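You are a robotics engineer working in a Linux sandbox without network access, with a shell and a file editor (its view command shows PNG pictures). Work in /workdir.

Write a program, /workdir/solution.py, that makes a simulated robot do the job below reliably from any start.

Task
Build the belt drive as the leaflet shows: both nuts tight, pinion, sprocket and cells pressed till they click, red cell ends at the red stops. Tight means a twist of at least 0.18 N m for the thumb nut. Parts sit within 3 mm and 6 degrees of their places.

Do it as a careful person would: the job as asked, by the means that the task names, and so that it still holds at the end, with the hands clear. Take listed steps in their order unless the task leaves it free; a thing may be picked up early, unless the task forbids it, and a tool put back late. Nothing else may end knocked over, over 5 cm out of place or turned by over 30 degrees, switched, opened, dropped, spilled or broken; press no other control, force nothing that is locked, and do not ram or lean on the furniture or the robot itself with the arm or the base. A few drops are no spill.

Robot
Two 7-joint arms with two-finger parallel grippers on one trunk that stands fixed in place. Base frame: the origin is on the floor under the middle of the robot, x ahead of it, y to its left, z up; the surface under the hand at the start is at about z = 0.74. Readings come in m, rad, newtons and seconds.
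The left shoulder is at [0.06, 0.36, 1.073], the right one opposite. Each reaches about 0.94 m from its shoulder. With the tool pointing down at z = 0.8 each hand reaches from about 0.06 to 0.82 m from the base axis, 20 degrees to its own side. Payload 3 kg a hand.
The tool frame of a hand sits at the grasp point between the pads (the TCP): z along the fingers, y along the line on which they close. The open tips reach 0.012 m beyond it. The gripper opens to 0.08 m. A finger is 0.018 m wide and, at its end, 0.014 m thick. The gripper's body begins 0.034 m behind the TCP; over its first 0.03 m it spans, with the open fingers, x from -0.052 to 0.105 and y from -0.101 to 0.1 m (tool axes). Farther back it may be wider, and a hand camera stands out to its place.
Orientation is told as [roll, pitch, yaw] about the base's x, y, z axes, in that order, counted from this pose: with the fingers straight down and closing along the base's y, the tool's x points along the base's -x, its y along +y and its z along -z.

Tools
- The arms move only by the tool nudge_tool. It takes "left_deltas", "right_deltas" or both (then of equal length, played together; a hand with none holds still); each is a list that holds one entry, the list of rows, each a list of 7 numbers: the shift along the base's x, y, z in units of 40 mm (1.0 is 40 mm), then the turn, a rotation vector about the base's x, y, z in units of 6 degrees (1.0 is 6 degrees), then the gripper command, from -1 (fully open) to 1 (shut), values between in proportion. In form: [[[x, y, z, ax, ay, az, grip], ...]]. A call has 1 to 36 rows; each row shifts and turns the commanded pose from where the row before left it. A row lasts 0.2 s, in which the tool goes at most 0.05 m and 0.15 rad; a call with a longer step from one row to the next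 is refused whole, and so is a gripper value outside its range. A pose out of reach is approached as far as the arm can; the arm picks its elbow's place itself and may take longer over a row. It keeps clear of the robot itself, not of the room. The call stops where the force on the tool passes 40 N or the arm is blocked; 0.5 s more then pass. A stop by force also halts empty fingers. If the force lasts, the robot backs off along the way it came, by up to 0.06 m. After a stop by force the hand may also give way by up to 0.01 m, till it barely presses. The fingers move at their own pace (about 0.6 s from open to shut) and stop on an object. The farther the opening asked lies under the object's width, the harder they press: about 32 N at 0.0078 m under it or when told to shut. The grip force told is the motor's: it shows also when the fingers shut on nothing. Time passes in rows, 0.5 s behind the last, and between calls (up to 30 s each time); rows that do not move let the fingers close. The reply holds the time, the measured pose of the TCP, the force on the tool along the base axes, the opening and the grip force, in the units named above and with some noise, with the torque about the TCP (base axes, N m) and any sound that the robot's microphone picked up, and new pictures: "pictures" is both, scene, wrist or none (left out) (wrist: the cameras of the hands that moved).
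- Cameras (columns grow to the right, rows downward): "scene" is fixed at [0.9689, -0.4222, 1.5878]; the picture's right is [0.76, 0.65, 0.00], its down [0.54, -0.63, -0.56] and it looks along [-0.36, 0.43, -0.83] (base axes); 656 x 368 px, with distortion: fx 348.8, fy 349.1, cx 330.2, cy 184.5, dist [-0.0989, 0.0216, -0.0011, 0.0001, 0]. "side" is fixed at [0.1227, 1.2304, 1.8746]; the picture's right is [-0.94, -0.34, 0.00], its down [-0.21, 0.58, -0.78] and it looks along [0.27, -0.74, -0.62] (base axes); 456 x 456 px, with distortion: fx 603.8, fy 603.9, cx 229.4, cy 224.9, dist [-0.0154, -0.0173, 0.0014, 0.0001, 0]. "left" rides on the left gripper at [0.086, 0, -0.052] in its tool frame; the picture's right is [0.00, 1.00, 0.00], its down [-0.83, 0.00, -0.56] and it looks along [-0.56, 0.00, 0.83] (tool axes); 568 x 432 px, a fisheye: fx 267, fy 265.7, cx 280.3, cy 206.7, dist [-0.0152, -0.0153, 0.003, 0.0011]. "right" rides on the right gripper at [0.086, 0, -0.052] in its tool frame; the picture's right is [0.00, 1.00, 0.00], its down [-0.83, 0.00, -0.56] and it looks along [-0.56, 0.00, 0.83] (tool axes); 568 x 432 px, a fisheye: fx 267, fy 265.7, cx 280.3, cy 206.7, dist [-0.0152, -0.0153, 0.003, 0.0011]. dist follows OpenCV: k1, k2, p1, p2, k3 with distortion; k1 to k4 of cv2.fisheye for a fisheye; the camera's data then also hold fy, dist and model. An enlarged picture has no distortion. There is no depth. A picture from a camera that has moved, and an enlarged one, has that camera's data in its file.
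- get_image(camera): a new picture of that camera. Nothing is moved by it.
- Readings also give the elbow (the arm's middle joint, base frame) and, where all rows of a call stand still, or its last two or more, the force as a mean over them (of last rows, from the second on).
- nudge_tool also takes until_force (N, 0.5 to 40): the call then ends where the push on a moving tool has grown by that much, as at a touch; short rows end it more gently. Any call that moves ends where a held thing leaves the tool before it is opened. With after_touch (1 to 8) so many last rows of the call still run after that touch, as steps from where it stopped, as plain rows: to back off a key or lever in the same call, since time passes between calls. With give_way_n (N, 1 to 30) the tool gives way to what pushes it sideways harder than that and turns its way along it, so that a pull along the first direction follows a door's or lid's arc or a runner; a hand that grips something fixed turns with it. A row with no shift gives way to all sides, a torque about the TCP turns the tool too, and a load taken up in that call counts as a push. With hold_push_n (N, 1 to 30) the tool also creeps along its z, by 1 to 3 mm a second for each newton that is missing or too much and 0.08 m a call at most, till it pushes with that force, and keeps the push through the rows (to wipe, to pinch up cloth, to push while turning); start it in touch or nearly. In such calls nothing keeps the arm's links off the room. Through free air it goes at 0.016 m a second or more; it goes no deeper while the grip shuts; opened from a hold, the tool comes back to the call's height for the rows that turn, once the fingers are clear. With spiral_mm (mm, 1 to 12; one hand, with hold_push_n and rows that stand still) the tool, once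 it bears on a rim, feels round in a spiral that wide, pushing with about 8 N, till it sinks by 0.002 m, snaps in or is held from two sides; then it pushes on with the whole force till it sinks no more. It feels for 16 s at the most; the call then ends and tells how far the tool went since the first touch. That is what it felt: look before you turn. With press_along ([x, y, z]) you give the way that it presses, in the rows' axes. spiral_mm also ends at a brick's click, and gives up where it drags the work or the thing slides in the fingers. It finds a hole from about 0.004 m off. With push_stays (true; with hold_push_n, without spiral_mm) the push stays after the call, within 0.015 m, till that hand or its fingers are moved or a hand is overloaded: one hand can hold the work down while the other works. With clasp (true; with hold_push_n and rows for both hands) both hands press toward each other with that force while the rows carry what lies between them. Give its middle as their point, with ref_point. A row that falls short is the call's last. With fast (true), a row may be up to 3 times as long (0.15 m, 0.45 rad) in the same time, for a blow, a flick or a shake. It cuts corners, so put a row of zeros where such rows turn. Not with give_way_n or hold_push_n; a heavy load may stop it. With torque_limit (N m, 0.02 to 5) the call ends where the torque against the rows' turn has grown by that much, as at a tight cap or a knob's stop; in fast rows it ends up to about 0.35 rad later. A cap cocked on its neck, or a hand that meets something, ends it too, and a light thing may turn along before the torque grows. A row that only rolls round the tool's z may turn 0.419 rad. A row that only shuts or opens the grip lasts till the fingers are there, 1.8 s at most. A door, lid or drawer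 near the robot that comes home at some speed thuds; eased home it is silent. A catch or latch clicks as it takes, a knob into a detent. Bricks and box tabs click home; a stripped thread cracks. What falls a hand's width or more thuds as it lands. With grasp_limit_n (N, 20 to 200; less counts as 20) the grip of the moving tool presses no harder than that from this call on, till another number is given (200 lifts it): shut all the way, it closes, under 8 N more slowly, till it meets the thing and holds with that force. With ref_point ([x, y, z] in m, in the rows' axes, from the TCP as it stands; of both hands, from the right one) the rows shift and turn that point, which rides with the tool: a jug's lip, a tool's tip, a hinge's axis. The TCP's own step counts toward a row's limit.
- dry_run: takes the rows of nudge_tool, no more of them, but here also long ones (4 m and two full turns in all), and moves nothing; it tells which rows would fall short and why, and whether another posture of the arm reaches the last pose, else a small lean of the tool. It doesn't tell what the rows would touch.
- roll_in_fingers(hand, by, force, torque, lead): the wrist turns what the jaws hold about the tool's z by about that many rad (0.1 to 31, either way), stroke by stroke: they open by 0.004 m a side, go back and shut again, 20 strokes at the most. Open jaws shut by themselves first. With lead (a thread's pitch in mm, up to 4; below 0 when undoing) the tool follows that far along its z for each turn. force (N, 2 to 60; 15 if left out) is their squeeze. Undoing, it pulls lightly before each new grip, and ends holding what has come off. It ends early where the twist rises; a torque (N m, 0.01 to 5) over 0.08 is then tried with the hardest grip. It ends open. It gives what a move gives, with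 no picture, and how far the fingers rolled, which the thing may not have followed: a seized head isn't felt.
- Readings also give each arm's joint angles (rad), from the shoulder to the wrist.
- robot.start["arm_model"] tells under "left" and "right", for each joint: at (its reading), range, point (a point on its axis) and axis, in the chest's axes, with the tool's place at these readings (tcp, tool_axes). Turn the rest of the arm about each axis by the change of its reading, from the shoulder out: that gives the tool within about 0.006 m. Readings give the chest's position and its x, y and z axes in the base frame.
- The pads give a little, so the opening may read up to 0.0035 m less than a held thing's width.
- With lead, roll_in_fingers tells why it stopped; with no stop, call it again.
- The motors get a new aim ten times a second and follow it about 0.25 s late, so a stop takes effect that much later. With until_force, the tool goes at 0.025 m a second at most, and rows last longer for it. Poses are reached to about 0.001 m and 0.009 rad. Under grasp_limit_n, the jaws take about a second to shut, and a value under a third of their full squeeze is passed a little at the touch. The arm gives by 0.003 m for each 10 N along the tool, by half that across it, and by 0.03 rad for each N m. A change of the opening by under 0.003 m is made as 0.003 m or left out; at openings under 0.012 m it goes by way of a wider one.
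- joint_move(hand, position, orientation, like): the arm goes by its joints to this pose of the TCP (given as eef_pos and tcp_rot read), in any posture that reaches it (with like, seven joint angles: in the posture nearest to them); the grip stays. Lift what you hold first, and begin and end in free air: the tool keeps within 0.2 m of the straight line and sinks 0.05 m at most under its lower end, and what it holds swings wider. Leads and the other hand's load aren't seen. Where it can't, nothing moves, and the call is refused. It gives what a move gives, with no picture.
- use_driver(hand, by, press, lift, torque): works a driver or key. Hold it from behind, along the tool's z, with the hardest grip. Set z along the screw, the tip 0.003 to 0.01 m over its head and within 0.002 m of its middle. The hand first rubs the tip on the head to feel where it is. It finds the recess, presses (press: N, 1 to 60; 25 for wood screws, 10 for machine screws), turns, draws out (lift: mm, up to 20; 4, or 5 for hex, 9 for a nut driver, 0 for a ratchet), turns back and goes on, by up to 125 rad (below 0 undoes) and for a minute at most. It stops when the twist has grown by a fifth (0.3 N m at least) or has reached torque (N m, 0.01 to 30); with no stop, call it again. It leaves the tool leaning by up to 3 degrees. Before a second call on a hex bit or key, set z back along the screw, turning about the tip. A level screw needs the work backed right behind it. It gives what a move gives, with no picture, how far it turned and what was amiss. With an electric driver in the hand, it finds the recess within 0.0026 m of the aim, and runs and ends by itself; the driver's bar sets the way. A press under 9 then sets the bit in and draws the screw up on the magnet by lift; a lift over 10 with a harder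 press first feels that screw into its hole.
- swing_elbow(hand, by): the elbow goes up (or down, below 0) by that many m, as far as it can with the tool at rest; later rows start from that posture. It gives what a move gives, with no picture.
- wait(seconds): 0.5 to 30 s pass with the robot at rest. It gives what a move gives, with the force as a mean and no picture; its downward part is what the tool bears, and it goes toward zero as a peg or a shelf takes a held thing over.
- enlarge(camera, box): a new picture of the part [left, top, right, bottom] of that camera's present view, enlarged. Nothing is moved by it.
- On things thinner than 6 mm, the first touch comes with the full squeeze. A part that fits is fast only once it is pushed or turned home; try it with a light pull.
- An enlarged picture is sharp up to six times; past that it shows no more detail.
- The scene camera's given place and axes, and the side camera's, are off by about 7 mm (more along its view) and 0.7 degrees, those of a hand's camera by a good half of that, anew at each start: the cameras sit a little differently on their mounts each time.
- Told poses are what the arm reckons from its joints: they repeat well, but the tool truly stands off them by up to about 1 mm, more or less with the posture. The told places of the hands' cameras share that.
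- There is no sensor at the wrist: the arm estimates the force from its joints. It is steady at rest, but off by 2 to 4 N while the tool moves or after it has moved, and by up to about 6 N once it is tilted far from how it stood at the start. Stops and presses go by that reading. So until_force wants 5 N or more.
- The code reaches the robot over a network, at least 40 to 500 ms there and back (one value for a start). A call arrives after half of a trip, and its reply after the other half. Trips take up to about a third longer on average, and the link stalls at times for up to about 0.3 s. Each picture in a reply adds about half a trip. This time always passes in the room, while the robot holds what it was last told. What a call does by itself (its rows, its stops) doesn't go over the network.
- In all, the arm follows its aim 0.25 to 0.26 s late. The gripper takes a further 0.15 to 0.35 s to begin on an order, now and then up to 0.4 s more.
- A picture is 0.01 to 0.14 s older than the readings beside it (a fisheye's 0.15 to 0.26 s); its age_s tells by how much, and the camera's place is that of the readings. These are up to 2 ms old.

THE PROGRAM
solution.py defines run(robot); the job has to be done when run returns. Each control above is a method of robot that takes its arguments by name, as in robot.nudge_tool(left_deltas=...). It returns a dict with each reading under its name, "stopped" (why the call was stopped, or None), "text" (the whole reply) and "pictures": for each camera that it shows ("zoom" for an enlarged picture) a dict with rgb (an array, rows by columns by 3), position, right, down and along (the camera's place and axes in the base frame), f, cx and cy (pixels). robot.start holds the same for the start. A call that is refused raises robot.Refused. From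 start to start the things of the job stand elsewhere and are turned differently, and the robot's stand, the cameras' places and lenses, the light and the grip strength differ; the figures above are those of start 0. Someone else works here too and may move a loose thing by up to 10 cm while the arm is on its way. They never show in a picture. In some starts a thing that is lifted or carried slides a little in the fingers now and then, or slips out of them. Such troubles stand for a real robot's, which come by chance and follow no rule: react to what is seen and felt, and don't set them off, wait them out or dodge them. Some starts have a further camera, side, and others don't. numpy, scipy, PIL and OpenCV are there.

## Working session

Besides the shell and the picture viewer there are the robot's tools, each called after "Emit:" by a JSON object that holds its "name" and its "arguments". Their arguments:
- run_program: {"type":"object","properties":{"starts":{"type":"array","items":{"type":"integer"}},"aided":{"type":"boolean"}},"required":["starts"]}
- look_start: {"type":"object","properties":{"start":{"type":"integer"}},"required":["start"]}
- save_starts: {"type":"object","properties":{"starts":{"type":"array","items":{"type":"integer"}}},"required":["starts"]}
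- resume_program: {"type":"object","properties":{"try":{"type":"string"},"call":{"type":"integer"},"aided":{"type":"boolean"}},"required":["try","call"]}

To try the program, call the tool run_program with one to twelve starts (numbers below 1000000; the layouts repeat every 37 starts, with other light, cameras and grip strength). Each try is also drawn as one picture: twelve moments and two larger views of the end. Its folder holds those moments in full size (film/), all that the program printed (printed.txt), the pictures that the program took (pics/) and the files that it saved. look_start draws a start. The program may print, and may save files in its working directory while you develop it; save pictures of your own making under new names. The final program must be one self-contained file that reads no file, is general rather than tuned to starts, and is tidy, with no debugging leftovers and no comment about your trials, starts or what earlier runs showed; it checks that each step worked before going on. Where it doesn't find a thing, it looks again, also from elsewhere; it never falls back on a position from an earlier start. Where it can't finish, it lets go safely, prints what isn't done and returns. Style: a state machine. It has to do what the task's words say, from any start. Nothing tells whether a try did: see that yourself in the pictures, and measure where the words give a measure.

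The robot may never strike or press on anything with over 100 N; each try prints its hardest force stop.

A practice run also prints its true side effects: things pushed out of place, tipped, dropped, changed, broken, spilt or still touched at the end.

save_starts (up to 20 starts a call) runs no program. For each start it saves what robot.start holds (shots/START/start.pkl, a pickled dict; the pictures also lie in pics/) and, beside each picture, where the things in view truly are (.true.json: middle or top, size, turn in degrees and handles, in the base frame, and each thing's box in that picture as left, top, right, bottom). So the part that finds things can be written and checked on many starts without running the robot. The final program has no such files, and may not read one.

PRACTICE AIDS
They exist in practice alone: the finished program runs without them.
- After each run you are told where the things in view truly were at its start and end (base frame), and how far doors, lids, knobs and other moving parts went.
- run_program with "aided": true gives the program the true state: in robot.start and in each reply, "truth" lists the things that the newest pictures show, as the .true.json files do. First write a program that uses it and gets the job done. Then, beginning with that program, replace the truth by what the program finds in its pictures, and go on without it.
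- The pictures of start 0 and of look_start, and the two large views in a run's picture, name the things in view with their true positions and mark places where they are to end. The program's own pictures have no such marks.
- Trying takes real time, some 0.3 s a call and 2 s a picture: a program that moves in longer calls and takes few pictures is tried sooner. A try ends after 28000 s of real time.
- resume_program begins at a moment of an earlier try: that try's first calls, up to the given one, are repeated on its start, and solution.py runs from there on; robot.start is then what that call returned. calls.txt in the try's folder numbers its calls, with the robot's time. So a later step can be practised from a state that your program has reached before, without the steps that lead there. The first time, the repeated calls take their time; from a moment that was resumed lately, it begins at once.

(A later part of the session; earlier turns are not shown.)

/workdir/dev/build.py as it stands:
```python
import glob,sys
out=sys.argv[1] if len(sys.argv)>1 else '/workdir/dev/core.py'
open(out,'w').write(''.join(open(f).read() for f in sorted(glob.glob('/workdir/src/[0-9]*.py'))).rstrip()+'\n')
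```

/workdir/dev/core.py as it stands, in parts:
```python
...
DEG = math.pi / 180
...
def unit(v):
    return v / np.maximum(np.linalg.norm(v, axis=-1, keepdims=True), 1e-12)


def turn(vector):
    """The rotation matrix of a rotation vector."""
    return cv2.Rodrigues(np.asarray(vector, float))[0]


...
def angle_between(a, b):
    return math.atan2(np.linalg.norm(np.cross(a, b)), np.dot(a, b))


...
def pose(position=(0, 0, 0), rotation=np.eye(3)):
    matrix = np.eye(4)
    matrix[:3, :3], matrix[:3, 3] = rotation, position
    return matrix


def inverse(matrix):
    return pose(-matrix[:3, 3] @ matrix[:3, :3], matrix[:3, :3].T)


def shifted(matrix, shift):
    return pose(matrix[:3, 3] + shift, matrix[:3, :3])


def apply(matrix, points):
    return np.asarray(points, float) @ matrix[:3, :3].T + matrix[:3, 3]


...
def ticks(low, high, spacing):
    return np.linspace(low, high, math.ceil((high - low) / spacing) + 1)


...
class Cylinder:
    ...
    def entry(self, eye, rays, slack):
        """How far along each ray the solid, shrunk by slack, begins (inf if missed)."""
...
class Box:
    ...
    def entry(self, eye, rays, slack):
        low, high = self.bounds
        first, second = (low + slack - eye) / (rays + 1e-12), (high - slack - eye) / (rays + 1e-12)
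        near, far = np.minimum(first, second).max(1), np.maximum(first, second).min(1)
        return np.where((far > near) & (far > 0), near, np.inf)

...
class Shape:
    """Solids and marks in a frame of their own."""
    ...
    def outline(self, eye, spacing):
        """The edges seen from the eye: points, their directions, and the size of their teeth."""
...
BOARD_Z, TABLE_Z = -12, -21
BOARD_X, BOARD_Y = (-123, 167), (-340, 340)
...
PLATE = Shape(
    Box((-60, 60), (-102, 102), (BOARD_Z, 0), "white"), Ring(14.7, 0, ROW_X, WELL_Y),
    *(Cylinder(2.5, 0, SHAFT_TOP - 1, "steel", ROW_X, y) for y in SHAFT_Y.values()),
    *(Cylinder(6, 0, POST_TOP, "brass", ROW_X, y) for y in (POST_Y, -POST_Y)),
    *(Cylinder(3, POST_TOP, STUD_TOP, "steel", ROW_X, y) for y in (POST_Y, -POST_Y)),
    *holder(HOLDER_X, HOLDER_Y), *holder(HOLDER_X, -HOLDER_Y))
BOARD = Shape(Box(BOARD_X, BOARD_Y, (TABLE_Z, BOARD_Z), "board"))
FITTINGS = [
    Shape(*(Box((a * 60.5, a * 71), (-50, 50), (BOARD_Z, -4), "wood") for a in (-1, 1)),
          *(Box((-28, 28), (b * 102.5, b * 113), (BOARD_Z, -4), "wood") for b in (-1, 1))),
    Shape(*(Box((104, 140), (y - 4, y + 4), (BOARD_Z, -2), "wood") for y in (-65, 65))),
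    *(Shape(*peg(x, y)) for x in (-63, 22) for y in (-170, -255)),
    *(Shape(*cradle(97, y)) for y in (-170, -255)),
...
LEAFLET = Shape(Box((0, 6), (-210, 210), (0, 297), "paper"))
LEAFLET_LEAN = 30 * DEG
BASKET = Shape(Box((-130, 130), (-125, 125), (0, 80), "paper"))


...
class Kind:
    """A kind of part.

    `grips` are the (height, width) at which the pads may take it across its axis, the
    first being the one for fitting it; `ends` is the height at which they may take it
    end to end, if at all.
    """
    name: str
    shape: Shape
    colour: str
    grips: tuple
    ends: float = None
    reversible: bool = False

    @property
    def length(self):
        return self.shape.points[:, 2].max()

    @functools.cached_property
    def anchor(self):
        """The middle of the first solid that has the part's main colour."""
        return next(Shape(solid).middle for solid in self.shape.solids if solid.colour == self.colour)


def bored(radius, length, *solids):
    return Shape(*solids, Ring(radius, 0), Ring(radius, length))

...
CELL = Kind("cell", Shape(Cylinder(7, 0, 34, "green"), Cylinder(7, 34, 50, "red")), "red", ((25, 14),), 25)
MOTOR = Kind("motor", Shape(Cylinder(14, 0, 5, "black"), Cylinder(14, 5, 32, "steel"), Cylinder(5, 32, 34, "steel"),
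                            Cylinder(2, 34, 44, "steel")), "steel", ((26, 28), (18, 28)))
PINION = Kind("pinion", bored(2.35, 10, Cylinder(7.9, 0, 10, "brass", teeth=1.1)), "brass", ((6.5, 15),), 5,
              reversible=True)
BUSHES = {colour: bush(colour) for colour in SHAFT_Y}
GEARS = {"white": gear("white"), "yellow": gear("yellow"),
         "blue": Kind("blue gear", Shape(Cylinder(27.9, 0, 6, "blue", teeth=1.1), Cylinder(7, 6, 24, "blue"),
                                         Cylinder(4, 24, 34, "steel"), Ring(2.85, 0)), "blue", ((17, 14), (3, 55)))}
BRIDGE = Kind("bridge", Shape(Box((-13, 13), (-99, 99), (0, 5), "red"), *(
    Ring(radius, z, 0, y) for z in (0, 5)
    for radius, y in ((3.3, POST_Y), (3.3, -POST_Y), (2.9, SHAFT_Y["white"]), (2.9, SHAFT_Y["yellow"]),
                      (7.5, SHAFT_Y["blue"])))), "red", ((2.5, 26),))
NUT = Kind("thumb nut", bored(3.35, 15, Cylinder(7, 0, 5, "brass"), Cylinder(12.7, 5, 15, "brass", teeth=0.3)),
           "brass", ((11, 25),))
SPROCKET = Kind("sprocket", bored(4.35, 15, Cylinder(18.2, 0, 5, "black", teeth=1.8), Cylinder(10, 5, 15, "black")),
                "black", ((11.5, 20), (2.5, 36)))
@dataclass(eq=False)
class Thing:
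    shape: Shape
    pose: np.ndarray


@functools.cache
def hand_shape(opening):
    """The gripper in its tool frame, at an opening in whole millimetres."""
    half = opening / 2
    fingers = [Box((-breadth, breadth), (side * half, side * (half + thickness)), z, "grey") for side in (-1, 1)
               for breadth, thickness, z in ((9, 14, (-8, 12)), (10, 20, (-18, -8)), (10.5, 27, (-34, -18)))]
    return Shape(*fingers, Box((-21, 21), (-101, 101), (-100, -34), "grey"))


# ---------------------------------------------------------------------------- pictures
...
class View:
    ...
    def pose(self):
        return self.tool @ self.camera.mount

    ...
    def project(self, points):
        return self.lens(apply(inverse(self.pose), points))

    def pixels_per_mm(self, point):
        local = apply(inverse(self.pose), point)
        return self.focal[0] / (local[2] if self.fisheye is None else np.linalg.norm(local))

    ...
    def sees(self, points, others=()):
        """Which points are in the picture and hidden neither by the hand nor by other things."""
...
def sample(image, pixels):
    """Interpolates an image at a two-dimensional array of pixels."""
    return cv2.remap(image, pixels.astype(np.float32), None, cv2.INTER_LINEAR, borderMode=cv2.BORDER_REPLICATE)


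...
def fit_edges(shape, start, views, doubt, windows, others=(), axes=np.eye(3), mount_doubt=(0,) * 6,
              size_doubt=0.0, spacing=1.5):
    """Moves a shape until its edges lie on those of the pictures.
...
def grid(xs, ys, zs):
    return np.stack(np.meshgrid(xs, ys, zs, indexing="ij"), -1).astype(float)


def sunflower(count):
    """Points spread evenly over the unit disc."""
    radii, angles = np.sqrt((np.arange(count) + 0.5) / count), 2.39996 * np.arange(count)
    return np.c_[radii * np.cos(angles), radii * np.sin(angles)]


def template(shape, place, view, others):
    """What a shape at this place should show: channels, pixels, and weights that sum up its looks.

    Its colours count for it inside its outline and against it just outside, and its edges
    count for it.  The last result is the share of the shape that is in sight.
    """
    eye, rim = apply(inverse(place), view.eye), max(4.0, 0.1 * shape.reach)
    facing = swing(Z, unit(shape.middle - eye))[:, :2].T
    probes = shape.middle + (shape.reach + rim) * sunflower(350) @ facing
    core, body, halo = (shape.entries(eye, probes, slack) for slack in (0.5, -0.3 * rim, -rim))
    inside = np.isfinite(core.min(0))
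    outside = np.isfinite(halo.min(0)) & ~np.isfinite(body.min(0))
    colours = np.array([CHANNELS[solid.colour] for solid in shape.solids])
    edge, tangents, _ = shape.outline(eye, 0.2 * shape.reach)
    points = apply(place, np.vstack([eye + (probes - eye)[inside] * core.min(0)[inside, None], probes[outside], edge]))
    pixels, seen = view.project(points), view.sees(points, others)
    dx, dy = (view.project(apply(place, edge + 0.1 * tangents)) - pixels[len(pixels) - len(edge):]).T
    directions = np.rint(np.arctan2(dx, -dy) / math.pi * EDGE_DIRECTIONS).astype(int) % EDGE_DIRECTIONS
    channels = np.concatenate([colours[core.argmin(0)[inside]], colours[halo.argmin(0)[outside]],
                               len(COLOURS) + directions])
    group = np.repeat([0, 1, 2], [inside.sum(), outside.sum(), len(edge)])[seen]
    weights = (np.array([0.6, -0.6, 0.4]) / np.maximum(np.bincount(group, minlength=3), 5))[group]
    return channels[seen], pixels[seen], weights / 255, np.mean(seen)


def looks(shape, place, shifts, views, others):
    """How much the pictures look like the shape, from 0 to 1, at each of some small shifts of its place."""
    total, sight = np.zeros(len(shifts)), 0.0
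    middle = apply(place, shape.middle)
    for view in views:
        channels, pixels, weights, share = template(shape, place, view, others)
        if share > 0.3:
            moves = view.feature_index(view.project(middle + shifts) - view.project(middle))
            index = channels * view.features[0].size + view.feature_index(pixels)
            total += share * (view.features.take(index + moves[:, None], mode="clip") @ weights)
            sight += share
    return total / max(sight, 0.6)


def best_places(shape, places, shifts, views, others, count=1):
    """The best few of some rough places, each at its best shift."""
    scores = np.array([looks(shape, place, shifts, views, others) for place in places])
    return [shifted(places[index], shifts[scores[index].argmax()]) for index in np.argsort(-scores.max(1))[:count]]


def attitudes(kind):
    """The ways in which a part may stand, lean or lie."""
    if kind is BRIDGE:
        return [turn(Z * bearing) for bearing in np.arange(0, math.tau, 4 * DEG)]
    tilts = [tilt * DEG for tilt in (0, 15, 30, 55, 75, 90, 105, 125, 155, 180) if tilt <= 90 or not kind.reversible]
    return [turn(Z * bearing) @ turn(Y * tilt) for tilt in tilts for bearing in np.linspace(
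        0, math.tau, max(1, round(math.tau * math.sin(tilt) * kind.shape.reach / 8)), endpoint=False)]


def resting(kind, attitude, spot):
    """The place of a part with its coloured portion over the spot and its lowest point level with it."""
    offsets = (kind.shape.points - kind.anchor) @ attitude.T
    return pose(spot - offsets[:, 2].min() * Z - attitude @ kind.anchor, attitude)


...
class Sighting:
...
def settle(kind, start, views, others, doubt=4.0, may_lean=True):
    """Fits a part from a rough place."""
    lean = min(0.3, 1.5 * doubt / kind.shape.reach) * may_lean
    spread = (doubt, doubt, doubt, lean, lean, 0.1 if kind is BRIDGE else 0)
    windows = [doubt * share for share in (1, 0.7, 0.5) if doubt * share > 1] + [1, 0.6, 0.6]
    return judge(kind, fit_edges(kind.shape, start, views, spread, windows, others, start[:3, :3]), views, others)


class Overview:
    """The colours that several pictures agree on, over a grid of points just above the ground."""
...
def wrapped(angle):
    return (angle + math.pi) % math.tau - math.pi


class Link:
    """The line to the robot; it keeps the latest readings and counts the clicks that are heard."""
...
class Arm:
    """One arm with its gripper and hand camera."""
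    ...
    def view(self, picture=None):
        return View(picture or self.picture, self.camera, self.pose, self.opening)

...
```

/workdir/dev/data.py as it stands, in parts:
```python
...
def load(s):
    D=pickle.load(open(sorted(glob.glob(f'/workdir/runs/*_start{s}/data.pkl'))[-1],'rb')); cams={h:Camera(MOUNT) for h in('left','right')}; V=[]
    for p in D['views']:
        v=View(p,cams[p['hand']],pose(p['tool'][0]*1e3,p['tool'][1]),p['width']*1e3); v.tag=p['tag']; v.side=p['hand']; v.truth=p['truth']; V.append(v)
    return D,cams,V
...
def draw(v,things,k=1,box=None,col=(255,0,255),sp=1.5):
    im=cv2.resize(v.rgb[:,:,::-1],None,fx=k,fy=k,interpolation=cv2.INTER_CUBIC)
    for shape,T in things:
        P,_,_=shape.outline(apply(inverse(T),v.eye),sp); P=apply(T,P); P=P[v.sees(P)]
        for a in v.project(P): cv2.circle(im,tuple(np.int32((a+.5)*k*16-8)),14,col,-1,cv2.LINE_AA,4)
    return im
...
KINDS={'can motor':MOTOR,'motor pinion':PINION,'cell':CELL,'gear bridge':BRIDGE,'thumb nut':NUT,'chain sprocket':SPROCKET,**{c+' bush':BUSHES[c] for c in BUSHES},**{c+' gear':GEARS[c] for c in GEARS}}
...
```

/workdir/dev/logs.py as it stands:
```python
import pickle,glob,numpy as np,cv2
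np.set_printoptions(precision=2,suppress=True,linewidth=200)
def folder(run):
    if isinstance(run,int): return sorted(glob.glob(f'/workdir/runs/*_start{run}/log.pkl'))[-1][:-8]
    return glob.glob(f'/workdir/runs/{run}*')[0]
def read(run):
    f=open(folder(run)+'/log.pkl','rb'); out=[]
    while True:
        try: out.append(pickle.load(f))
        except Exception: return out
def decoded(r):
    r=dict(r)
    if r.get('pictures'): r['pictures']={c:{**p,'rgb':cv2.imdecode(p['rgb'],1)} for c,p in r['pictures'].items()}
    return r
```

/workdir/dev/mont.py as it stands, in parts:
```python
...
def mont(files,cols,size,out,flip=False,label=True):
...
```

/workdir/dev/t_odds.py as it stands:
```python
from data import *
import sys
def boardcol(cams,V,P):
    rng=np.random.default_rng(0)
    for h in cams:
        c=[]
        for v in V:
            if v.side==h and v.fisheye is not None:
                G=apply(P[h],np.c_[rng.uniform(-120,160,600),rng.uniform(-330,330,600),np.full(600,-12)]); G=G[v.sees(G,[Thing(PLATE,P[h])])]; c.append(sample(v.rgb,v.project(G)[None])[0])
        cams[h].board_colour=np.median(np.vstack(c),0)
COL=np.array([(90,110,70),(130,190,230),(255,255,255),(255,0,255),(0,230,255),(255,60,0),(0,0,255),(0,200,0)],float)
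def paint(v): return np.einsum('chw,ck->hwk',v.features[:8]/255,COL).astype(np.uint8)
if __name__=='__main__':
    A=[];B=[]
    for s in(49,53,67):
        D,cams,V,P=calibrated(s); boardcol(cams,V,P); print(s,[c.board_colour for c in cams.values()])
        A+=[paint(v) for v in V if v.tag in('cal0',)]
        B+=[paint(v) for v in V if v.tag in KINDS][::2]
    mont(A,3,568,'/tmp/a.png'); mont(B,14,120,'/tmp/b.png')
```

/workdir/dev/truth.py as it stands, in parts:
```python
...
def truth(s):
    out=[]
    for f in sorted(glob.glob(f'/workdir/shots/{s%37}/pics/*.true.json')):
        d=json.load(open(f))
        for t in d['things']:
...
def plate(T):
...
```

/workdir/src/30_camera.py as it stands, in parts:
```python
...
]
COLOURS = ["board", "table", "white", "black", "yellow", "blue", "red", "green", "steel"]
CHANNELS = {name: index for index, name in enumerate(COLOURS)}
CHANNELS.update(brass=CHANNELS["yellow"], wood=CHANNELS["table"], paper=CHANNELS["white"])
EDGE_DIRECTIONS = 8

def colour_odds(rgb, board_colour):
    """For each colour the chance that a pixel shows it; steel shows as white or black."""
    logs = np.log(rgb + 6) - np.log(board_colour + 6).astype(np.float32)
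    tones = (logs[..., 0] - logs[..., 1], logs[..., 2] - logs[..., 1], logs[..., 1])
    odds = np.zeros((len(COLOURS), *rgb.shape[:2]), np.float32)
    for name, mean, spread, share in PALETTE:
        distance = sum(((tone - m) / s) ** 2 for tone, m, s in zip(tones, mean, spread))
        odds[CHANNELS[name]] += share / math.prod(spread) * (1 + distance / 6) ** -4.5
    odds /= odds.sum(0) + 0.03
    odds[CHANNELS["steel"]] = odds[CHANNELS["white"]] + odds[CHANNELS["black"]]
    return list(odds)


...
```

```bash
cd /workdir; python3 - <<'E'
s=open('src/20_kit.py').read()
s=s.replace('''BASKET = Shape(Box((-130, 130), (-125, 125), (0, 80), "paper"))
''','''BASKET_RIM = Shape(*(Box((a * 120, a * 130), (-125, 125), (70, 80), "paper") for a in (-1, 1)),
                   *(Box((-120, 120), (b * 115, b * 125), (70, 80), "paper") for b in (-1, 1)))
''')
s=s.replace('''class Thing:
    shape: Shape
    pose: np.ndarray
''','''class Thing:
    shape: Shape
    pose: np.ndarray

    @property
    def middle(self):
        return apply(self.pose, self.shape.middle)


@dataclass(eq=False)
class Part(Thing):
    kind: Kind
    fitted: bool = False
''')
open('src/20_kit.py','w').write(s)
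s=open('src/45_search.py').read()
a=s.index('def best_places'); b=s.index('def attitudes')
s=s[:a]+'''def best_places(shape, places, shifts, views, others, penalty=lambda place: 0):
    """Some rough places, each at its best shift, the best first."""
    scores = np.array([looks(shape, place, shifts, views, others) - penalty(place) for place in places])
    return [shifted(places[index], shifts[scores[index].argmax()]) for index in np.argsort(-scores.max(1))]


'''+s[b:]
s=s.replace("shape.outline(eye, 0.2 * shape.reach)","shape.outline(eye, min(0.2 * shape.reach, 12))").replace("share > 0.3","share > 0.2")
s=s.replace("max(4.0, 0.1 * shape.reach)","max(4.0, 0.06 * shape.reach)").replace("sunflower(350)","sunflower(350 if shape.reach < 60 else 1500)")
open('src/45_search.py','w').write(s)
E
cat > src/55_bench.py <<'E'
# ---------------------------------------------------------------------------- the bench

KIT = [CELL, CELL, MOTOR, PINION, *BUSHES.values(), *GEARS.values(), BRIDGE, NUT, NUT, SPROCKET]
PLATE_HEIGHT = 761


def convincing(kind, sighting):
    """Steel mirrors what is round it, so less is asked of the motor's looks."""
    return sighting.score > (0.42 if kind is MOTOR else 0.55)


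def nearest_views(views, point, others, count=3):
    """The pictures that show a point and its surroundings best."""
    around = point + 15 * np.array([Z, Z + X, Z - X, Z + Y, Z - Y])
    return sorted(views, key=lambda view: -view.sees(around, others).mean() ** 2 * view.pixels_per_mm(point))[:count]


def rough_plate(views):
    """Where the plate stands, judged by the work board under it."""
    steps = np.arange(-650, 650, Overview.SPACING)
    patches = Overview(views, grid(steps + 700, steps, [PLATE_HEIGHT + BOARD_Z])).patches("board")
    for patch in patches[:1]:
        middle, sides, angle = cv2.minAreaRect(patch[:, :2].astype(np.float32))
        yaw = wrapped(2 * (angle + 90 * (sides[0] > sides[1])) * DEG) / 2
        if np.allclose(sorted(sides), (np.ptp(BOARD_X), np.ptp(BOARD_Y)), atol=45):
            return pose((*middle, PLATE_HEIGHT), turn(Z * yaw)) @ pose((-np.mean(BOARD_X), 0, 0))
    return None


def calibrate(camera, plate, views):
    """Learns from close pictures of the plate how a camera really sits; gives the plate's fit."""
    fit = fit_edges(PLATE, plate, views, (10, 10, 10, 0, 0, 0.05), (8, 8, 6, 4, 3, 2, 1, 0.7, 0.7),
                    mount_doubt=(4, 4, 4, 0.01, 0.01, 0.01), spacing=3)
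    camera.mount = camera.mount @ fit.correction
    return fit


class Bench:
    """What is known of the work place."""

    def __init__(self, plate):
        self.plate, self.furniture, self.parts = plate, [], []

    def screens(self, but=None):
        """The things that may hide a part."""
        return [Thing(PLATE, self.plate), Thing(BOARD, self.plate)] + [part for part in self.parts if part is not but]

    def obstacles(self, but=None):
        return self.screens(but) + [Thing(shape, self.plate) for shape in FITTINGS] + self.furniture

    def floor(self, points):
        """The height of the table, the board or the plate under some points."""
        local = apply(inverse(self.plate), points)[..., :2]
        level = np.full(local.shape[:-1], float(TABLE_Z))
        for slab in (BOARD.solids[0], PLATE.solids[0]):
            low, high = slab.bounds
            level[((local > low[:2] + 1) & (local < high[:2] - 1)).all(-1)] = high[2]
        return level + self.plate[2, 3]

    def learn_colour(self, camera, views):
        points = apply(self.plate, grid(ticks(*BOARD_X, 15), ticks(*BOARD_Y, 15), [BOARD_Z]).reshape(-1, 3))
        colours = [sample(view.rgb, view.project(points)[None])[0][view.sees(points, self.screens())] for view in views]
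        camera.board_colour = np.median(np.vstack(colours), axis=0)

    def find_furniture(self, views):
        """Finds the leaflet behind the board and the basket beside it, if they are there."""
        shifts = grid(ticks(-20, 20, 5), ticks(-30, 30, 6), [0]).reshape(-1, 3)
        leaning = [turn(Z * yaw * DEG) @ turn(Y * LEAFLET_LEAN) for yaw in range(-15, 16, 6)]
        leaflets = [pose((x, y, TABLE_Z + 4), lean) for x in (190, 230, 270) for y in range(-300, 301, 60)
                    for lean in leaning]
        baskets = [pose((x, side * y, TABLE_Z)) for x in range(-120, 201, 40) for y in (490, 550) for side in (-1, 1)]
        for shape, places in ((LEAFLET, leaflets), (BASKET_RIM, baskets)):
            start = best_places(shape, [self.plate @ place for place in places], shifts, views, ())[0]
            fit = fit_edges(shape, start, views, (8, 8, 0, 0, 0, 0.08), (10, 8, 5, 3, 2), spacing=6)
            self.score = looks(shape, fit.pose, np.zeros((1, 3)), views, ())[0]
            if self.score > 0.2:
                self.furniture.append(Thing(shape, fit.pose))
                self.furniture[-1].score = self.score

    def implausibility(self, kind, place, shifts=np.zeros((1, 3))):
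        """What speaks against a place: that the part sinks into the floor, or stands on its head."""
        points = apply(place, kind.shape.points)
        lowest = points[np.argsort(points[:, 2])[::len(points) // 24][:8]] + shifts[:, None]
        sunk = (self.floor(lowest) - lowest[..., 2]).max(1)
        on_its_head = place[2, 2] < -0.6 and kind is not CELL and not kind.reversible
        return 0.03 * np.maximum(sunk - 2.5, 0) + 0.08 * on_its_head

    def search(self, kind, spot, views, but=None, radius=9):
        """Looks for a part that rests, in any attitude, round a spot."""
        others, steps = self.screens(but), ticks(-radius, radius, 3)
        shifts = grid(steps, steps, (-9, -4.5, 0, 8)).reshape(-1, 3)
        places = [resting(kind, attitude, np.array([*spot[:2], self.floor(spot)])) for attitude in attitudes(kind)]
        starts = best_places(kind.shape, places, shifts, views, others, lambda p: self.implausibility(kind, p, shifts))
        sightings = [settle(kind, start, views, others) for start in starts[:3]]
        for sighting in sightings:
            sighting.score -= self.implausibility(kind, sighting.pose)[0]
        return max(sightings, key=lambda sighting: sighting.score)

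    def free_floor(self, points):
        """Which points of the floor lie neither under the furniture nor at a known part."""
        free = np.ones(points.shape[:-1], bool)
        for thing in self.furniture + self.parts:
            hull = cv2.convexHull(apply(thing.pose, thing.shape.points)[:, :2].astype(np.float32))[:, 0]
            normals = unit(np.roll(hull, -1, 0) - hull)[:, ::-1] * (1, -1)
            free &= (points[..., :2] @ normals.T - (hull * normals).sum(1)).max(-1) > 3
        return free

    def missing(self):
        kinds = list(KIT)
        for part in self.parts:
            kinds.remove(part.kind)
        return kinds

    def find_parts(self, views, on_plate=False):
        """Looks in the pictures for all parts whose place is not known, the motor last."""
        points = apply(self.plate, grid(np.arange(-340, 330, Overview.SPACING), np.arange(-480, 480, Overview.SPACING), [0]))
        points[..., 2] = self.floor(points)
        overview = Overview(views, np.concatenate([points + 5 * Z, points + 13 * Z], axis=2), self.screens())
        allowed = on_plate | (points[:, :, 0, 2] < self.plate[2, 3] - 1)
        for batch in ([kind for kind in self.missing() if kind is not MOTOR], [MOTOR] * self.missing().count(MOTOR)):
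            free, found = allowed & self.free_floor(points[:, :, 0]), []
            for kind in dict.fromkeys(batch):
                for patch in [patch for patch in overview.patches(kind.colour, free) if kind.may_cover(patch)][:6]:
                    spot = patch.mean(0)
                    sighting = self.search(kind, spot, nearest_views(views, spot, self.screens()))
                    self.log.append((kind.name, len(patch), spot, sighting))
                    if convincing(kind, sighting):
                        found.append((sighting.score, Part(kind.shape, sighting.pose, kind)))
            for _, part in sorted(found, key=lambda entry: -entry[0]):
                if part.kind in self.missing() and self.free_floor(part.middle):
                    self.parts.append(part)


E
python3 - <<'E'
s=open('/workdir/src/20_kit.py').read()
s=s.replace('''    @functools.cached_property
    def anchor(self):
        """The middle of the first solid that has the part's main colour."""
        return next(Shape(solid).middle for solid in self.shape.solids if solid.colour == self.colour)
''','''    @functools.cached_property
    def badge(self):
        """The portion of the part that has its main colour."""
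        return Shape(*(solid for solid in self.shape.solids if solid.colour == self.colour))

    def may_cover(self, patch):
        return True
''')
open('/workdir/src/20_kit.py','w').write(s)
s=open('/workdir/src/45_search.py').read()
open('/workdir/src/45_search.py','w').write(s.replace('kind.anchor','kind.badge.middle'))
E
cd dev; python3 build.py; cat > surv.py <<'E'
from logs import *
from core import *
from truth import truth
from data import KINDS,draw
from mont import mont
import time,sys
class Fake:
    Refused=Exception
    def __init__(s,L): s.start=decoded(L[0][2]); s.L=L
    def get_image(s,camera): return decoded(next(r for n,k,r,*_ in s.L if n=='get_image' and k['camera']==camera))
def views(run):
    L=read(run); link=Link(Fake(L)); A={n:Arm(link,n) for n in('left','right')}; V=[]
    for i,(n,k,r,*_) in enumerate(L[1:],1):
        link.readings.update(r)
        if n in('get_image','enlarge') and i>2:
            a=A[k['camera']]; v=a.view(decoded(r)['pictures'][a.name if n=='get_image' else 'zoom']); v.side=a.name; v.n=i; V.append(v)
    return A,V
def survey(run,parts=True):
    A,V=views(run); t=time.time(); b=Bench(rough_plate(V[:2])); b.log=[]; p0=b.plate; fits=[]
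    for h,a in A.items():
        f=calibrate(a.camera,p0,[v for v in V if v.side==h and v.fisheye is None][:5]); fits.append(f); b.plate=f.pose
        b.learn_colour(a.camera,[v for v in V[2:] if v.side==h and v.fisheye is not None][:5])
    N=[v for v in V[2:] if v.fisheye is not None][:10]; t1=time.time()
    b.find_furniture([N[i] for i in(1,2,6,7)]); t2=time.time()
    if parts: b.find_parts(N)
    b.times=np.array([t1-t,t2-t1,time.time()-t2]); b.fits=fits
    return b,A,V,N
if __name__=='__main__':
  for s in map(int,sys.argv[1:]):
    b,A,V,N=survey(s); T=truth(s)
    print(s,b.times,[(f.pose[:3,3],round(math.atan2(f.pose[1,0],f.pose[0,0])/DEG,2),round(f.support,2)) for f in b.fits],[(apply(inverse(b.plate),f.pose[:3,3])[:2].round(),round(math.atan2(f.pose[1,1],-f.pose[0,1])/DEG-90),round(f.score,2)) for f in b.furniture])
    out=[]
    for t in T:
        if t['name'] in KINDS:
            k=KINDS[t['name']]; c=np.array(t['centre'])*1e3; d=[(np.linalg.norm(p.middle-c),angle_between(p.pose[:3,2],Z)/DEG) for p in b.parts if p.kind is k]
            d=min(d) if d else (999,0)
            if d[0]>3.5 or (k is not CELL and abs(d[1]-t['tilt'])>8): out.append(f"{k.name} d{d[0]:.1f} tilt {d[1]:.0f}/{t['tilt']}")
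    print('   ',out)
    pickle.dump((b.plate,[(f.shape is LEAFLET,f.pose) for f in b.furniture],[(p.kind.name,p.pose) for p in b.parts],[(n,l,sp,x.pose,x.score) for n,l,sp,x in b.log]),open(f'/tmp/surv{s}.pkl','wb'))
    mont([draw(v,[(t.shape,t.pose) for t in b.furniture+b.parts],sp=4) for v in(N[2],N[7])],2,568,f'/tmp/surv{s}.png')
E
(python3 surv.py 0 5 9 15 17 23 > /tmp/o1 2>&1 & python3 surv.py 24 28 29 30 35 > /tmp/o2 2>&1; wait); cat /tmp/o1 /tmp/o2 | sed 's/array//g;s/np.float64//g'
```

```text
0 [ 2.97  4.62 61.25] [(([657.85,  43.02, 759.96]), -0.19, 0.76), (([657.99,  43.32, 761.29]), 0.2, 0.78)] [(([224., -49.]), 0, (0.75)), (([ 119., -486.]), 0, (0.46))]
    ['motor d999.0 tilt 0/0', 'white bush d999.0 tilt 0/0', 'cell d3.7 tilt 93/0']
5 [ 4.23  5.8  71.25] [(([657.77,  42.72, 759.69]), -0.23, 0.73), (([658.03,  43.06, 760.59]), 0.01, 0.63)] [(([212.,  -1.]), 0, (0.74)), (([ 119., -487.]), 0, (0.44))]
    ['motor d999.0 tilt 0/0', 'white bush d999.0 tilt 0/0']
9 [ 3.12  5.12 70.9 ] [(([658.45, -56.83, 761.8 ]), 0.12, 0.73), (([658.02, -56.77, 760.52]), -0.03, 0.64)] [(([ 204., -120.]), 1, (0.79)), (([ 120., -487.]), 0, (0.44))]
    ['motor d999.0 tilt 0/90', 'white bush d404.6 tilt 89/0', 'cell d195.3 tilt 92/0']
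15 [ 3.57  5.09 73.19] [(([657.81,  -7.21, 761.65]), -0.06, 0.82), (([657.92,  -6.88, 761.48]), 0.18, 0.8)] [(([219., -44.]), 2, (0.56)), (([ 118., -487.]), 0, (0.41))]
    ['motor d999.0 tilt 0/90', 'white bush d213.3 tilt 84/0']
17 [ 3.35  4.86 61.97] [(([658.07,  42.69, 760.63]), -0.15, 0.73), (([657.57,  42.98, 760.31]), 0.02, 0.86)] [(([218.,  -8.]), 0, (0.74)), (([ 119., -487.]), 0, (0.44))]
    ['motor d999.0 tilt 0/0']
23 [ 3.17  4.78 65.02] [(([658.  ,  44.65, 761.71]), 0.08, 0.65), (([658.63,  42.68, 760.57]), 0.09, 0.69)] [(([211.,   9.]), -3, (0.73)), (([ 119., -487.]), 0, (0.42))]
    ['motor d312.4 tilt 126/0', 'white bush d999.0 tilt 0/0']
24 [ 2.47  3.53 53.1 ] [(([658.25, -56.45, 760.28]), -0.07, 0.75), (([658.18, -56.67, 761.37]), -0.03, 0.65)] [(([219.,   1.]), 2, (0.76)), (([ 125., -487.]), 0, (0.41))]
    ['motor d999.0 tilt 0/0', 'white bush d999.0 tilt 0/0']
28 [ 3.32  5.23 68.92] [(([659.  ,  42.65, 762.71]), -0.39, 0.55), (([657.9 ,  42.84, 762.06]), -0.09, 0.79)] [(([222.,   0.]), 3, (0.73)), (([ 120., -487.]), 0, (0.45))]
    ['motor d296.1 tilt 75/0', 'pinion d2.8 tilt 10/0']
29 [ 3.55  5.38 72.85] [(([707.46,  92.58, 760.79]), -0.08, 0.77), (([707.86,  92.88, 760.1 ]), -0.2, 0.75)] [(([ 213., -101.]), 5, (0.81)), (([ 121., -486.]), 0, (0.44))]
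    ['motor d999.0 tilt 0/90', 'white bush d361.1 tilt 84/0']
30 [ 3.31  5.17 73.82] [(([658.02, -56.71, 760.96]), -0.08, 0.77), (([657.61, -56.61, 760.73]), 0.08, 0.8)] [(([217.,   8.]), 1, (0.75)), (([ 120., -487.]), 0, (0.41))]
    ['motor d999.0 tilt 0/0', 'white bush d999.0 tilt 0/0']
35 [ 3.13  4.62 62.19] [(([658.03,  43.31, 760.58]), -0.09, 0.73), (([657.61,  43.6 , 760.52]), 0.3, 0.82)] [(([216.,  10.]), -3, (0.73)), (([ 119., -487.]), 0, (0.44))]
    ['motor d999.0 tilt 0/0', 'white bush d999.0 tilt 0/0']
```

```bash
cd /workdir/dev; cat > t_cand.py <<'E'
from surv import *
from collections import defaultdict
R=defaultdict(lambda:([],[]))
for s in(0,5,9,15,17,23,24,28,29,30,35):
    P,F,parts,log=pickle.load(open(f'/tmp/surv{s}.pkl','rb')); T=truth(s)
    for n,l,sp,po,sc in log:
        k=[k for k in KIT if k.name==n][0]; d=min(np.linalg.norm(np.array(t['centre'])*1e3-apply(po,k.shape.middle)) for t in T if KINDS.get(t['name']) is k)
        R[n][int(d>7)].append((round(float(sc),2),l,s,*apply(inverse(P),sp)[:2].round().astype(int).tolist()))
for n,(a,b) in R.items():
    print(n,'TRUE',len(a),'score',min(a)[0] if a else 0,'area',sorted(x[1] for x in a),'| FALSE',len(b),sorted(b,reverse=True)[:4])
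E
python3 t_cand.py; python3 - <<'E'
from surv import *
ims=[]
for s in(9,23):
    b,A,V,N=survey(s,False)
    points = apply(b.plate, grid(np.arange(-340, 330, 4), np.arange(-480, 480, 4), [0])); points[..., 2] = b.floor(points)
    o = Overview(N, np.concatenate([points + 5 * Z, points + 13 * Z], axis=2), b.screens())
    from t_odds import COL
    im=np.einsum('chw,ck->hwk',o.agreed[:8],COL).clip(0,255).astype(np.uint8); im[~b.free_floor(points[:,:,0])]//=2; ims.append(im)
mont(ims,2,760,'/tmp/a.png')
E
```

```text
cell TRUE 22 score 0.52 area [22, 23, 26, 27, 29, 30, 30, 31, 31, 32, 33, 33, 33, 33, 34, 35, 36, 37, 37, 39, 40, 40] | FALSE 11 [(0.37, 555, 23, 124, 0), (0.36, 508, 0, 122, -2), (0.35, 555, 5, 124, -2), (0.35, 521, 24, 123, -1)]
pinion TRUE 11 score 0.86 area [18, 19, 19, 19, 20, 20, 20, 21, 21, 21, 21] | FALSE 44 [(0.71, 37, 5, 176, 215), (0.66, 40, 5, 176, 104), (0.66, 11, 35, 127, 224), (0.64, 11, 15, 137, 222)]
white bush TRUE 2 score 0.76 area [9, 34] | FALSE 64 [(0.72, 20, 29, -161, 79), (0.7, 23, 15, -153, 190), (0.66, 21, 9, -155, 11), (0.52, 267, 15, 251, 127)]
yellow bush TRUE 11 score 0.81 area [9, 10, 11, 11, 11, 12, 12, 12, 13, 14, 15] | FALSE 44 [(0.57, 49, 9, 180, 192), (0.57, 40, 5, 176, 104), (0.57, 37, 5, 176, 215), (0.54, 20, 29, -64, 224)]
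blue bush TRUE 11 score 0.68 area [4, 5, 7, 10, 12, 14, 16, 18, 38, 39, 40] | FALSE 11 [(0.39, 211, 15, 140, -252), (0.38, 189, 17, -105, -180), (0.37, 202, 28, -17, -269), (0.37, 186, 23, -133, -216)]
white gear TRUE 11 score 0.79 area [128, 134, 136, 136, 141, 141, 145, 150, 151, 156, 171] | FALSE 55 [(0.64, 106, 35, 207, 87), (0.61, 188, 29, 206, -98), (0.59, 131, 17, 210, -53), (0.58, 193, 0, 217, -14)]
yellow gear TRUE 11 score 0.78 area [151, 152, 153, 153, 154, 156, 161, 166, 170, 177, 183] | FALSE 44 [(0.52, 40, 5, 176, 104), (0.5, 37, 5, 176, 215), (0.4, 52, 28, 65, 210), (0.39, 46, 0, 37, 180)]
blue gear TRUE 11 score 0.83 area [178, 178, 180, 181, 185, 186, 189, 190, 202, 204, 211] | FALSE 11 [(0.41, 38, 23, 187, 90), (0.4, 7, 17, 185, 108), (0.35, 4, 9, 160, -31), (0.33, 14, 15, 79, 191)]
bridge TRUE 11 score 0.82 area [508, 518, 521, 542, 546, 548, 548, 551, 551, 555, 555] | FALSE 22 [(0.28, 30, 0, 211, -208), (0.25, 33, 17, 135, -207), (0.22, 23, 30, 96, -188), (0.21, 33, 35, 136, -186)]
thumb nut TRUE 22 score 0.74 area [37, 40, 41, 43, 44, 45, 45, 46, 46, 46, 46, 47, 47, 47, 49, 49, 50, 50, 51, 51, 52, 54] | FALSE 33 [(0.57, 19, 30, -62, 225), (0.56, 13, 17, 122, 208), (0.56, 11, 15, 137, 222), (0.55, 21, 0, -63, 224)]
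sprocket TRUE 11 score 0.63 area [58, 61, 62, 62, 63, 65, 66, 69, 72, 73, 74] | FALSE 0 []
motor TRUE 0 score 0 area [] | FALSE 65 [(0.49, 198, 29, 206, -101), (0.48, 129, 23, 207, -44), (0.46, 271, 15, 251, 128), (0.46, 137, 17, 210, -52)]
```

View /tmp/a.png

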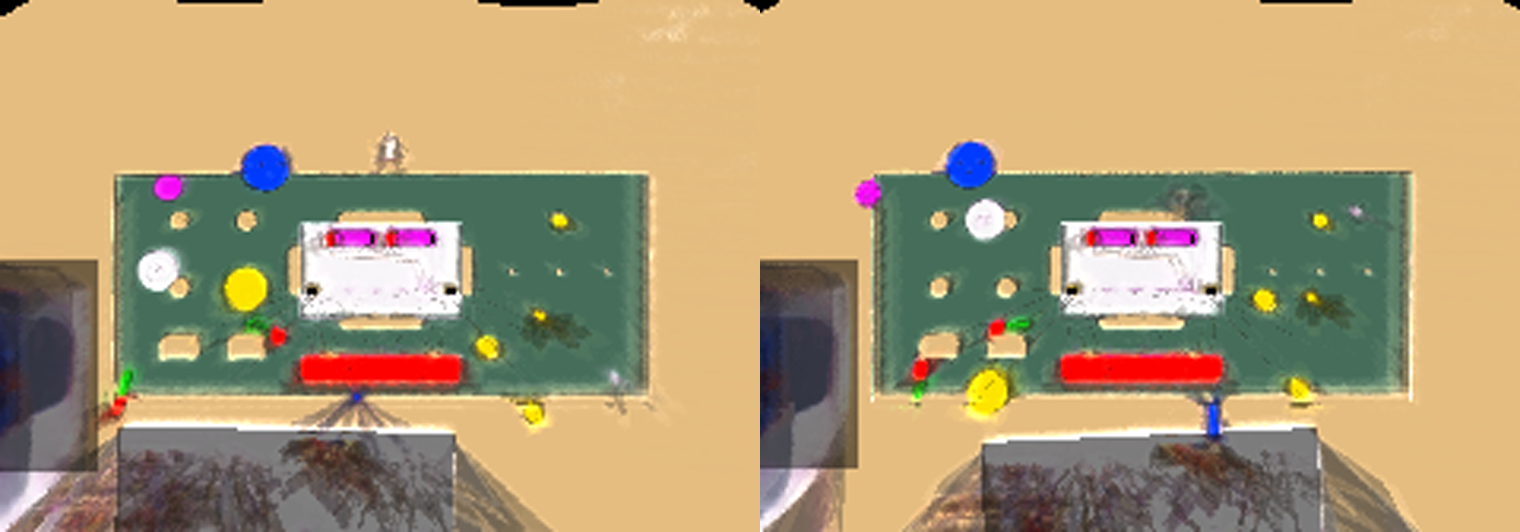

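```bash
cd /workdir/dev; python3 - <<'E'
from surv import *
from t_odds import paint
ims=[]
for s in(0,5,15,23,24,30,35):
    b,A,V,N=survey(s,False)
    for name in('can motor','white bush'):
      c=np.array([t for t in truth(s) if t['name']==name][0]['centre'])*1e3
      for v in nearest_views(N,c,b.screens(),4 if name=='can motor' else 2):
        p=v.project(c); r=35*v.pixels_per_mm(c); M=np.array([[60/r,0,60-p[0]*60/r],[0,60/r,60-p[1]*60/r]])
        ims+=[cv2.warpAffine(i,M,(120,120)) for i in(v.rgb[:,:,::-1],paint(v))]
mont(ims,12,120,'/tmp/a.png')
E
```

```text
(no output)
```

View /tmp/a.png

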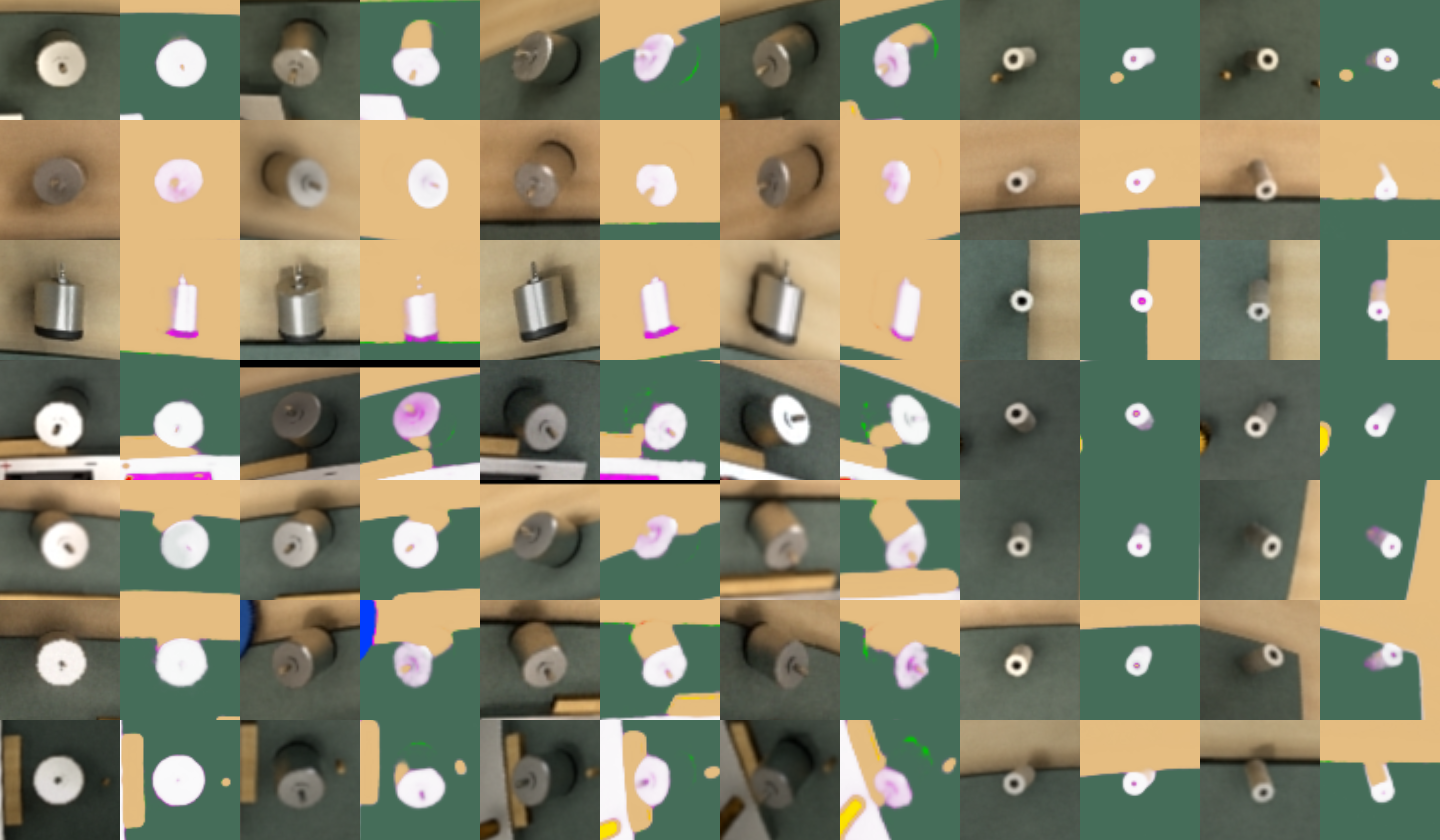

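```bash
cd /workdir; python3 - <<'E'
s=open('src/30_camera.py').read()
s=s.replace('''COLOURS = ["board", "table", "white", "black", "yellow", "blue", "red", "green", "steel"]
CHANNELS = {name: index for index, name in enumerate(COLOURS)}
CHANNELS.update(brass=CHANNELS["yellow"], wood=CHANNELS["table"], paper=CHANNELS["white"])
''','''COLOURS = ["board", "table", "white", "black", "yellow", "blue", "red", "green"]
CHANNELS = {name: index for index, name in enumerate(COLOURS)}
CHANNELS.update(brass=CHANNELS["yellow"], wood=CHANNELS["table"], steel=CHANNELS["white"])
''').replace('''    odds[CHANNELS["steel"]] = odds[CHANNELS["white"]] + odds[CHANNELS["black"]]
''','''    odds[CHANNELS["white"]] += 0.8 * odds[CHANNELS["black"]]
''').replace("steel shows as white or black","white in deep shade may look black")
open('src/30_camera.py','w').write(s)
s=open('src/20_kit.py').read().replace('"paper"','"white"')
s=s.replace('''    def may_cover(self, patch):
        return True
''','''    def may_cover(self, area):
        """Whether a patch of its colour, seen from above, is about the right size."""
        face = np.prod(np.sort(np.ptp(self.badge.points, axis=0))[1:])
        return 0.15 * face < area < 3 * face + 300
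''')
open('src/20_kit.py','w').write(s)
s=open('src/55_bench.py').read()
s=s.replace("KIT = [CELL, CELL, MOTOR, PINION, *BUSHES.values(), *GEARS.values(), BRIDGE, NUT, NUT, SPROCKET]","KIT = [BRIDGE, *GEARS.values(), SPROCKET, CELL, CELL, NUT, NUT, *BUSHES.values(), PINION, MOTOR]")
a=s.index('    def find_parts')
s=s[:a]+'''    def find_parts(self, views, on_plate=False):
        """Looks in the pictures for all parts whose place is not known, the large and plain ones first."""
        steps = np.arange(-480, 480, Overview.SPACING)
        floor = apply(self.plate, grid(steps[abs(steps) < 340], steps, [0]))
        floor[..., 2] = self.floor(floor)
        overview = Overview(views, floor + np.outer((5, 13, 24, 31), Z), self.screens() + self.furniture)
        allowed = on_plate | (floor[:, :, 0, 2] < self.plate[2, 3] - 1)
        for kind in self.missing():
            best = Sighting(None, 0.0)
            for patch in overview.patches(kind.colour, allowed & self.free_floor(floor[:, :, 0]))[:12]:
                if best.score < 0.78 and kind.may_cover(len(patch) * Overview.SPACING ** 2):
                    spot = patch.mean(0)
                    sighting = self.search(kind, spot, nearest_views(views, spot, self.screens()))
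                    self.log.append((kind.name, len(patch), spot, sighting))
                    best = max(best, sighting, key=lambda found: found.score)
            if convincing(kind, best):
                self.parts.append(Part(kind.shape, best.pose, kind))


'''
s=s.replace("0.42 if kind is MOTOR else 0.55","0.42 if kind is MOTOR else 0.5")
s=s.replace(".sum(1)).max(-1) > 3",".sum(1)).max(-1) > (12 if thing in self.furniture else 3)")
open('src/55_bench.py','w').write(s)
E
cd dev; python3 build.py; sed -i 's/print(s,b.times,.*/print(s,b.times,end="")/' surv.py
(python3 surv.py 0 5 9 15 17 23 > /tmp/o1 2>&1 & python3 surv.py 24 28 29 30 35 > /tmp/o2 2>&1; wait); cat /tmp/o1 /tmp/o2; python3 t_cand.py | cut -c1-230
```

```text
0 [ 2.81  4.31 42.71]    ['cell d118.3 tilt 93/45']
5 [ 3.12  4.93 47.39]    []
9 [ 2.85  3.55 53.56]    ['cell d195.3 tilt 92/0']
15 [ 4.48  6.   45.71]    []
17 [ 3.61  5.15 51.42]    []
23 [ 3.52  5.53 25.31]    []
24 [ 3.36  4.7  52.45]    []
28 [ 4.63  5.13 36.98]    ['pinion d2.6 tilt 9/0', 'sprocket d3.6 tilt 1/0']
29 [ 2.87  5.81 41.19]    ['motor d999.0 tilt 0/90', 'white bush d361.5 tilt 90/0']
30 [ 3.56  5.4  48.14]    []
35 [ 2.39  3.36 47.02]    []
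bridge TRUE 11 score 0.82 area [612, 615, 623, 639, 641, 644, 644, 646, 650, 656, 656] | FALSE 0 []
white gear TRUE 11 score 0.8 area [135, 144, 146, 150, 151, 154, 157, 157, 158, 170, 193] | FALSE 19 [(0.6, 215, 28, 198, -67), (0.6, 189, 17, 198, -83), (0.58, 190, 15, 197, -100), (0.56, 381, 29, 190, -119)]
yellow gear TRUE 11 score 0.78 area [155, 156, 158, 158, 160, 162, 168, 173, 180, 184, 194] | FALSE 2 [(0.37, 49, 9, 180, 192), (0.37, 48, 9, 95, 133)]
blue gear TRUE 11 score 0.83 area [182, 186, 186, 187, 194, 196, 198, 199, 211, 213, 226] | FALSE 0 []
sprocket TRUE 11 score 0.64 area [63, 64, 64, 66, 66, 70, 71, 72, 76, 77, 78] | FALSE 0 []
cell TRUE 31 score 0.52 area [4, 4, 6, 8, 18, 22, 26, 27, 29, 29, 29, 30, 30, 31, 31, 32, 32, 33, 33, 34, 34, 34, 35, 36, 37, 37, 37, 40, 40, 40, 40] | FALSE 7 [(0.48, 42, 15, 140, 12), (0.48, 42, 15, 140, 12), (0.48, 4, 15, 134, 
thumb nut TRUE 24 score 0.73 area [37, 40, 40, 43, 45, 46, 46, 46, 46, 47, 48, 48, 48, 48, 48, 49, 49, 50, 50, 51, 52, 53, 54, 85] | FALSE 4 [(0.55, 15, 35, 127, 223), (0.53, 22, 35, -63, 225), (0.53, 20, 5, -63, 225), (0.49, 14, 
white bush TRUE 11 score 0.66 area [12, 13, 13, 13, 13, 15, 16, 17, 19, 21, 37] | FALSE 31 [(0.71, 34, 29, -163, 79), (0.7, 39, 15, -153, 189), (0.64, 42, 9, -156, 10), (0.5, 41, 5, -164, 70)]
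yellow bush TRUE 11 score 0.81 area [14, 14, 15, 15, 15, 16, 17, 17, 18, 19, 26] | FALSE 11 [(0.55, 21, 29, -65, 224), (0.53, 22, 15, -63, 225), (0.53, 22, 9, -63, 225), (0.52, 21, 17, -63, 224)]
blue bush TRUE 11 score 0.68 area [7, 9, 11, 14, 15, 17, 18, 18, 26, 36, 40] | FALSE 1 [(0.32, 34, 15, 114, -233)]
pinion TRUE 11 score 0.86 area [19, 20, 20, 21, 21, 21, 21, 21, 22, 22, 22] | FALSE 0 []
motor TRUE 10 score 0.54 area [31, 36, 37, 38, 39, 41, 42, 44, 44, 44] | FALSE 56 [(0.48, 196, 23, 194, -53), (0.46, 26, 30, 122, -224), (0.45, 128, 0, 202, 52), (0.44, 200, 28, 199, -59)]
```

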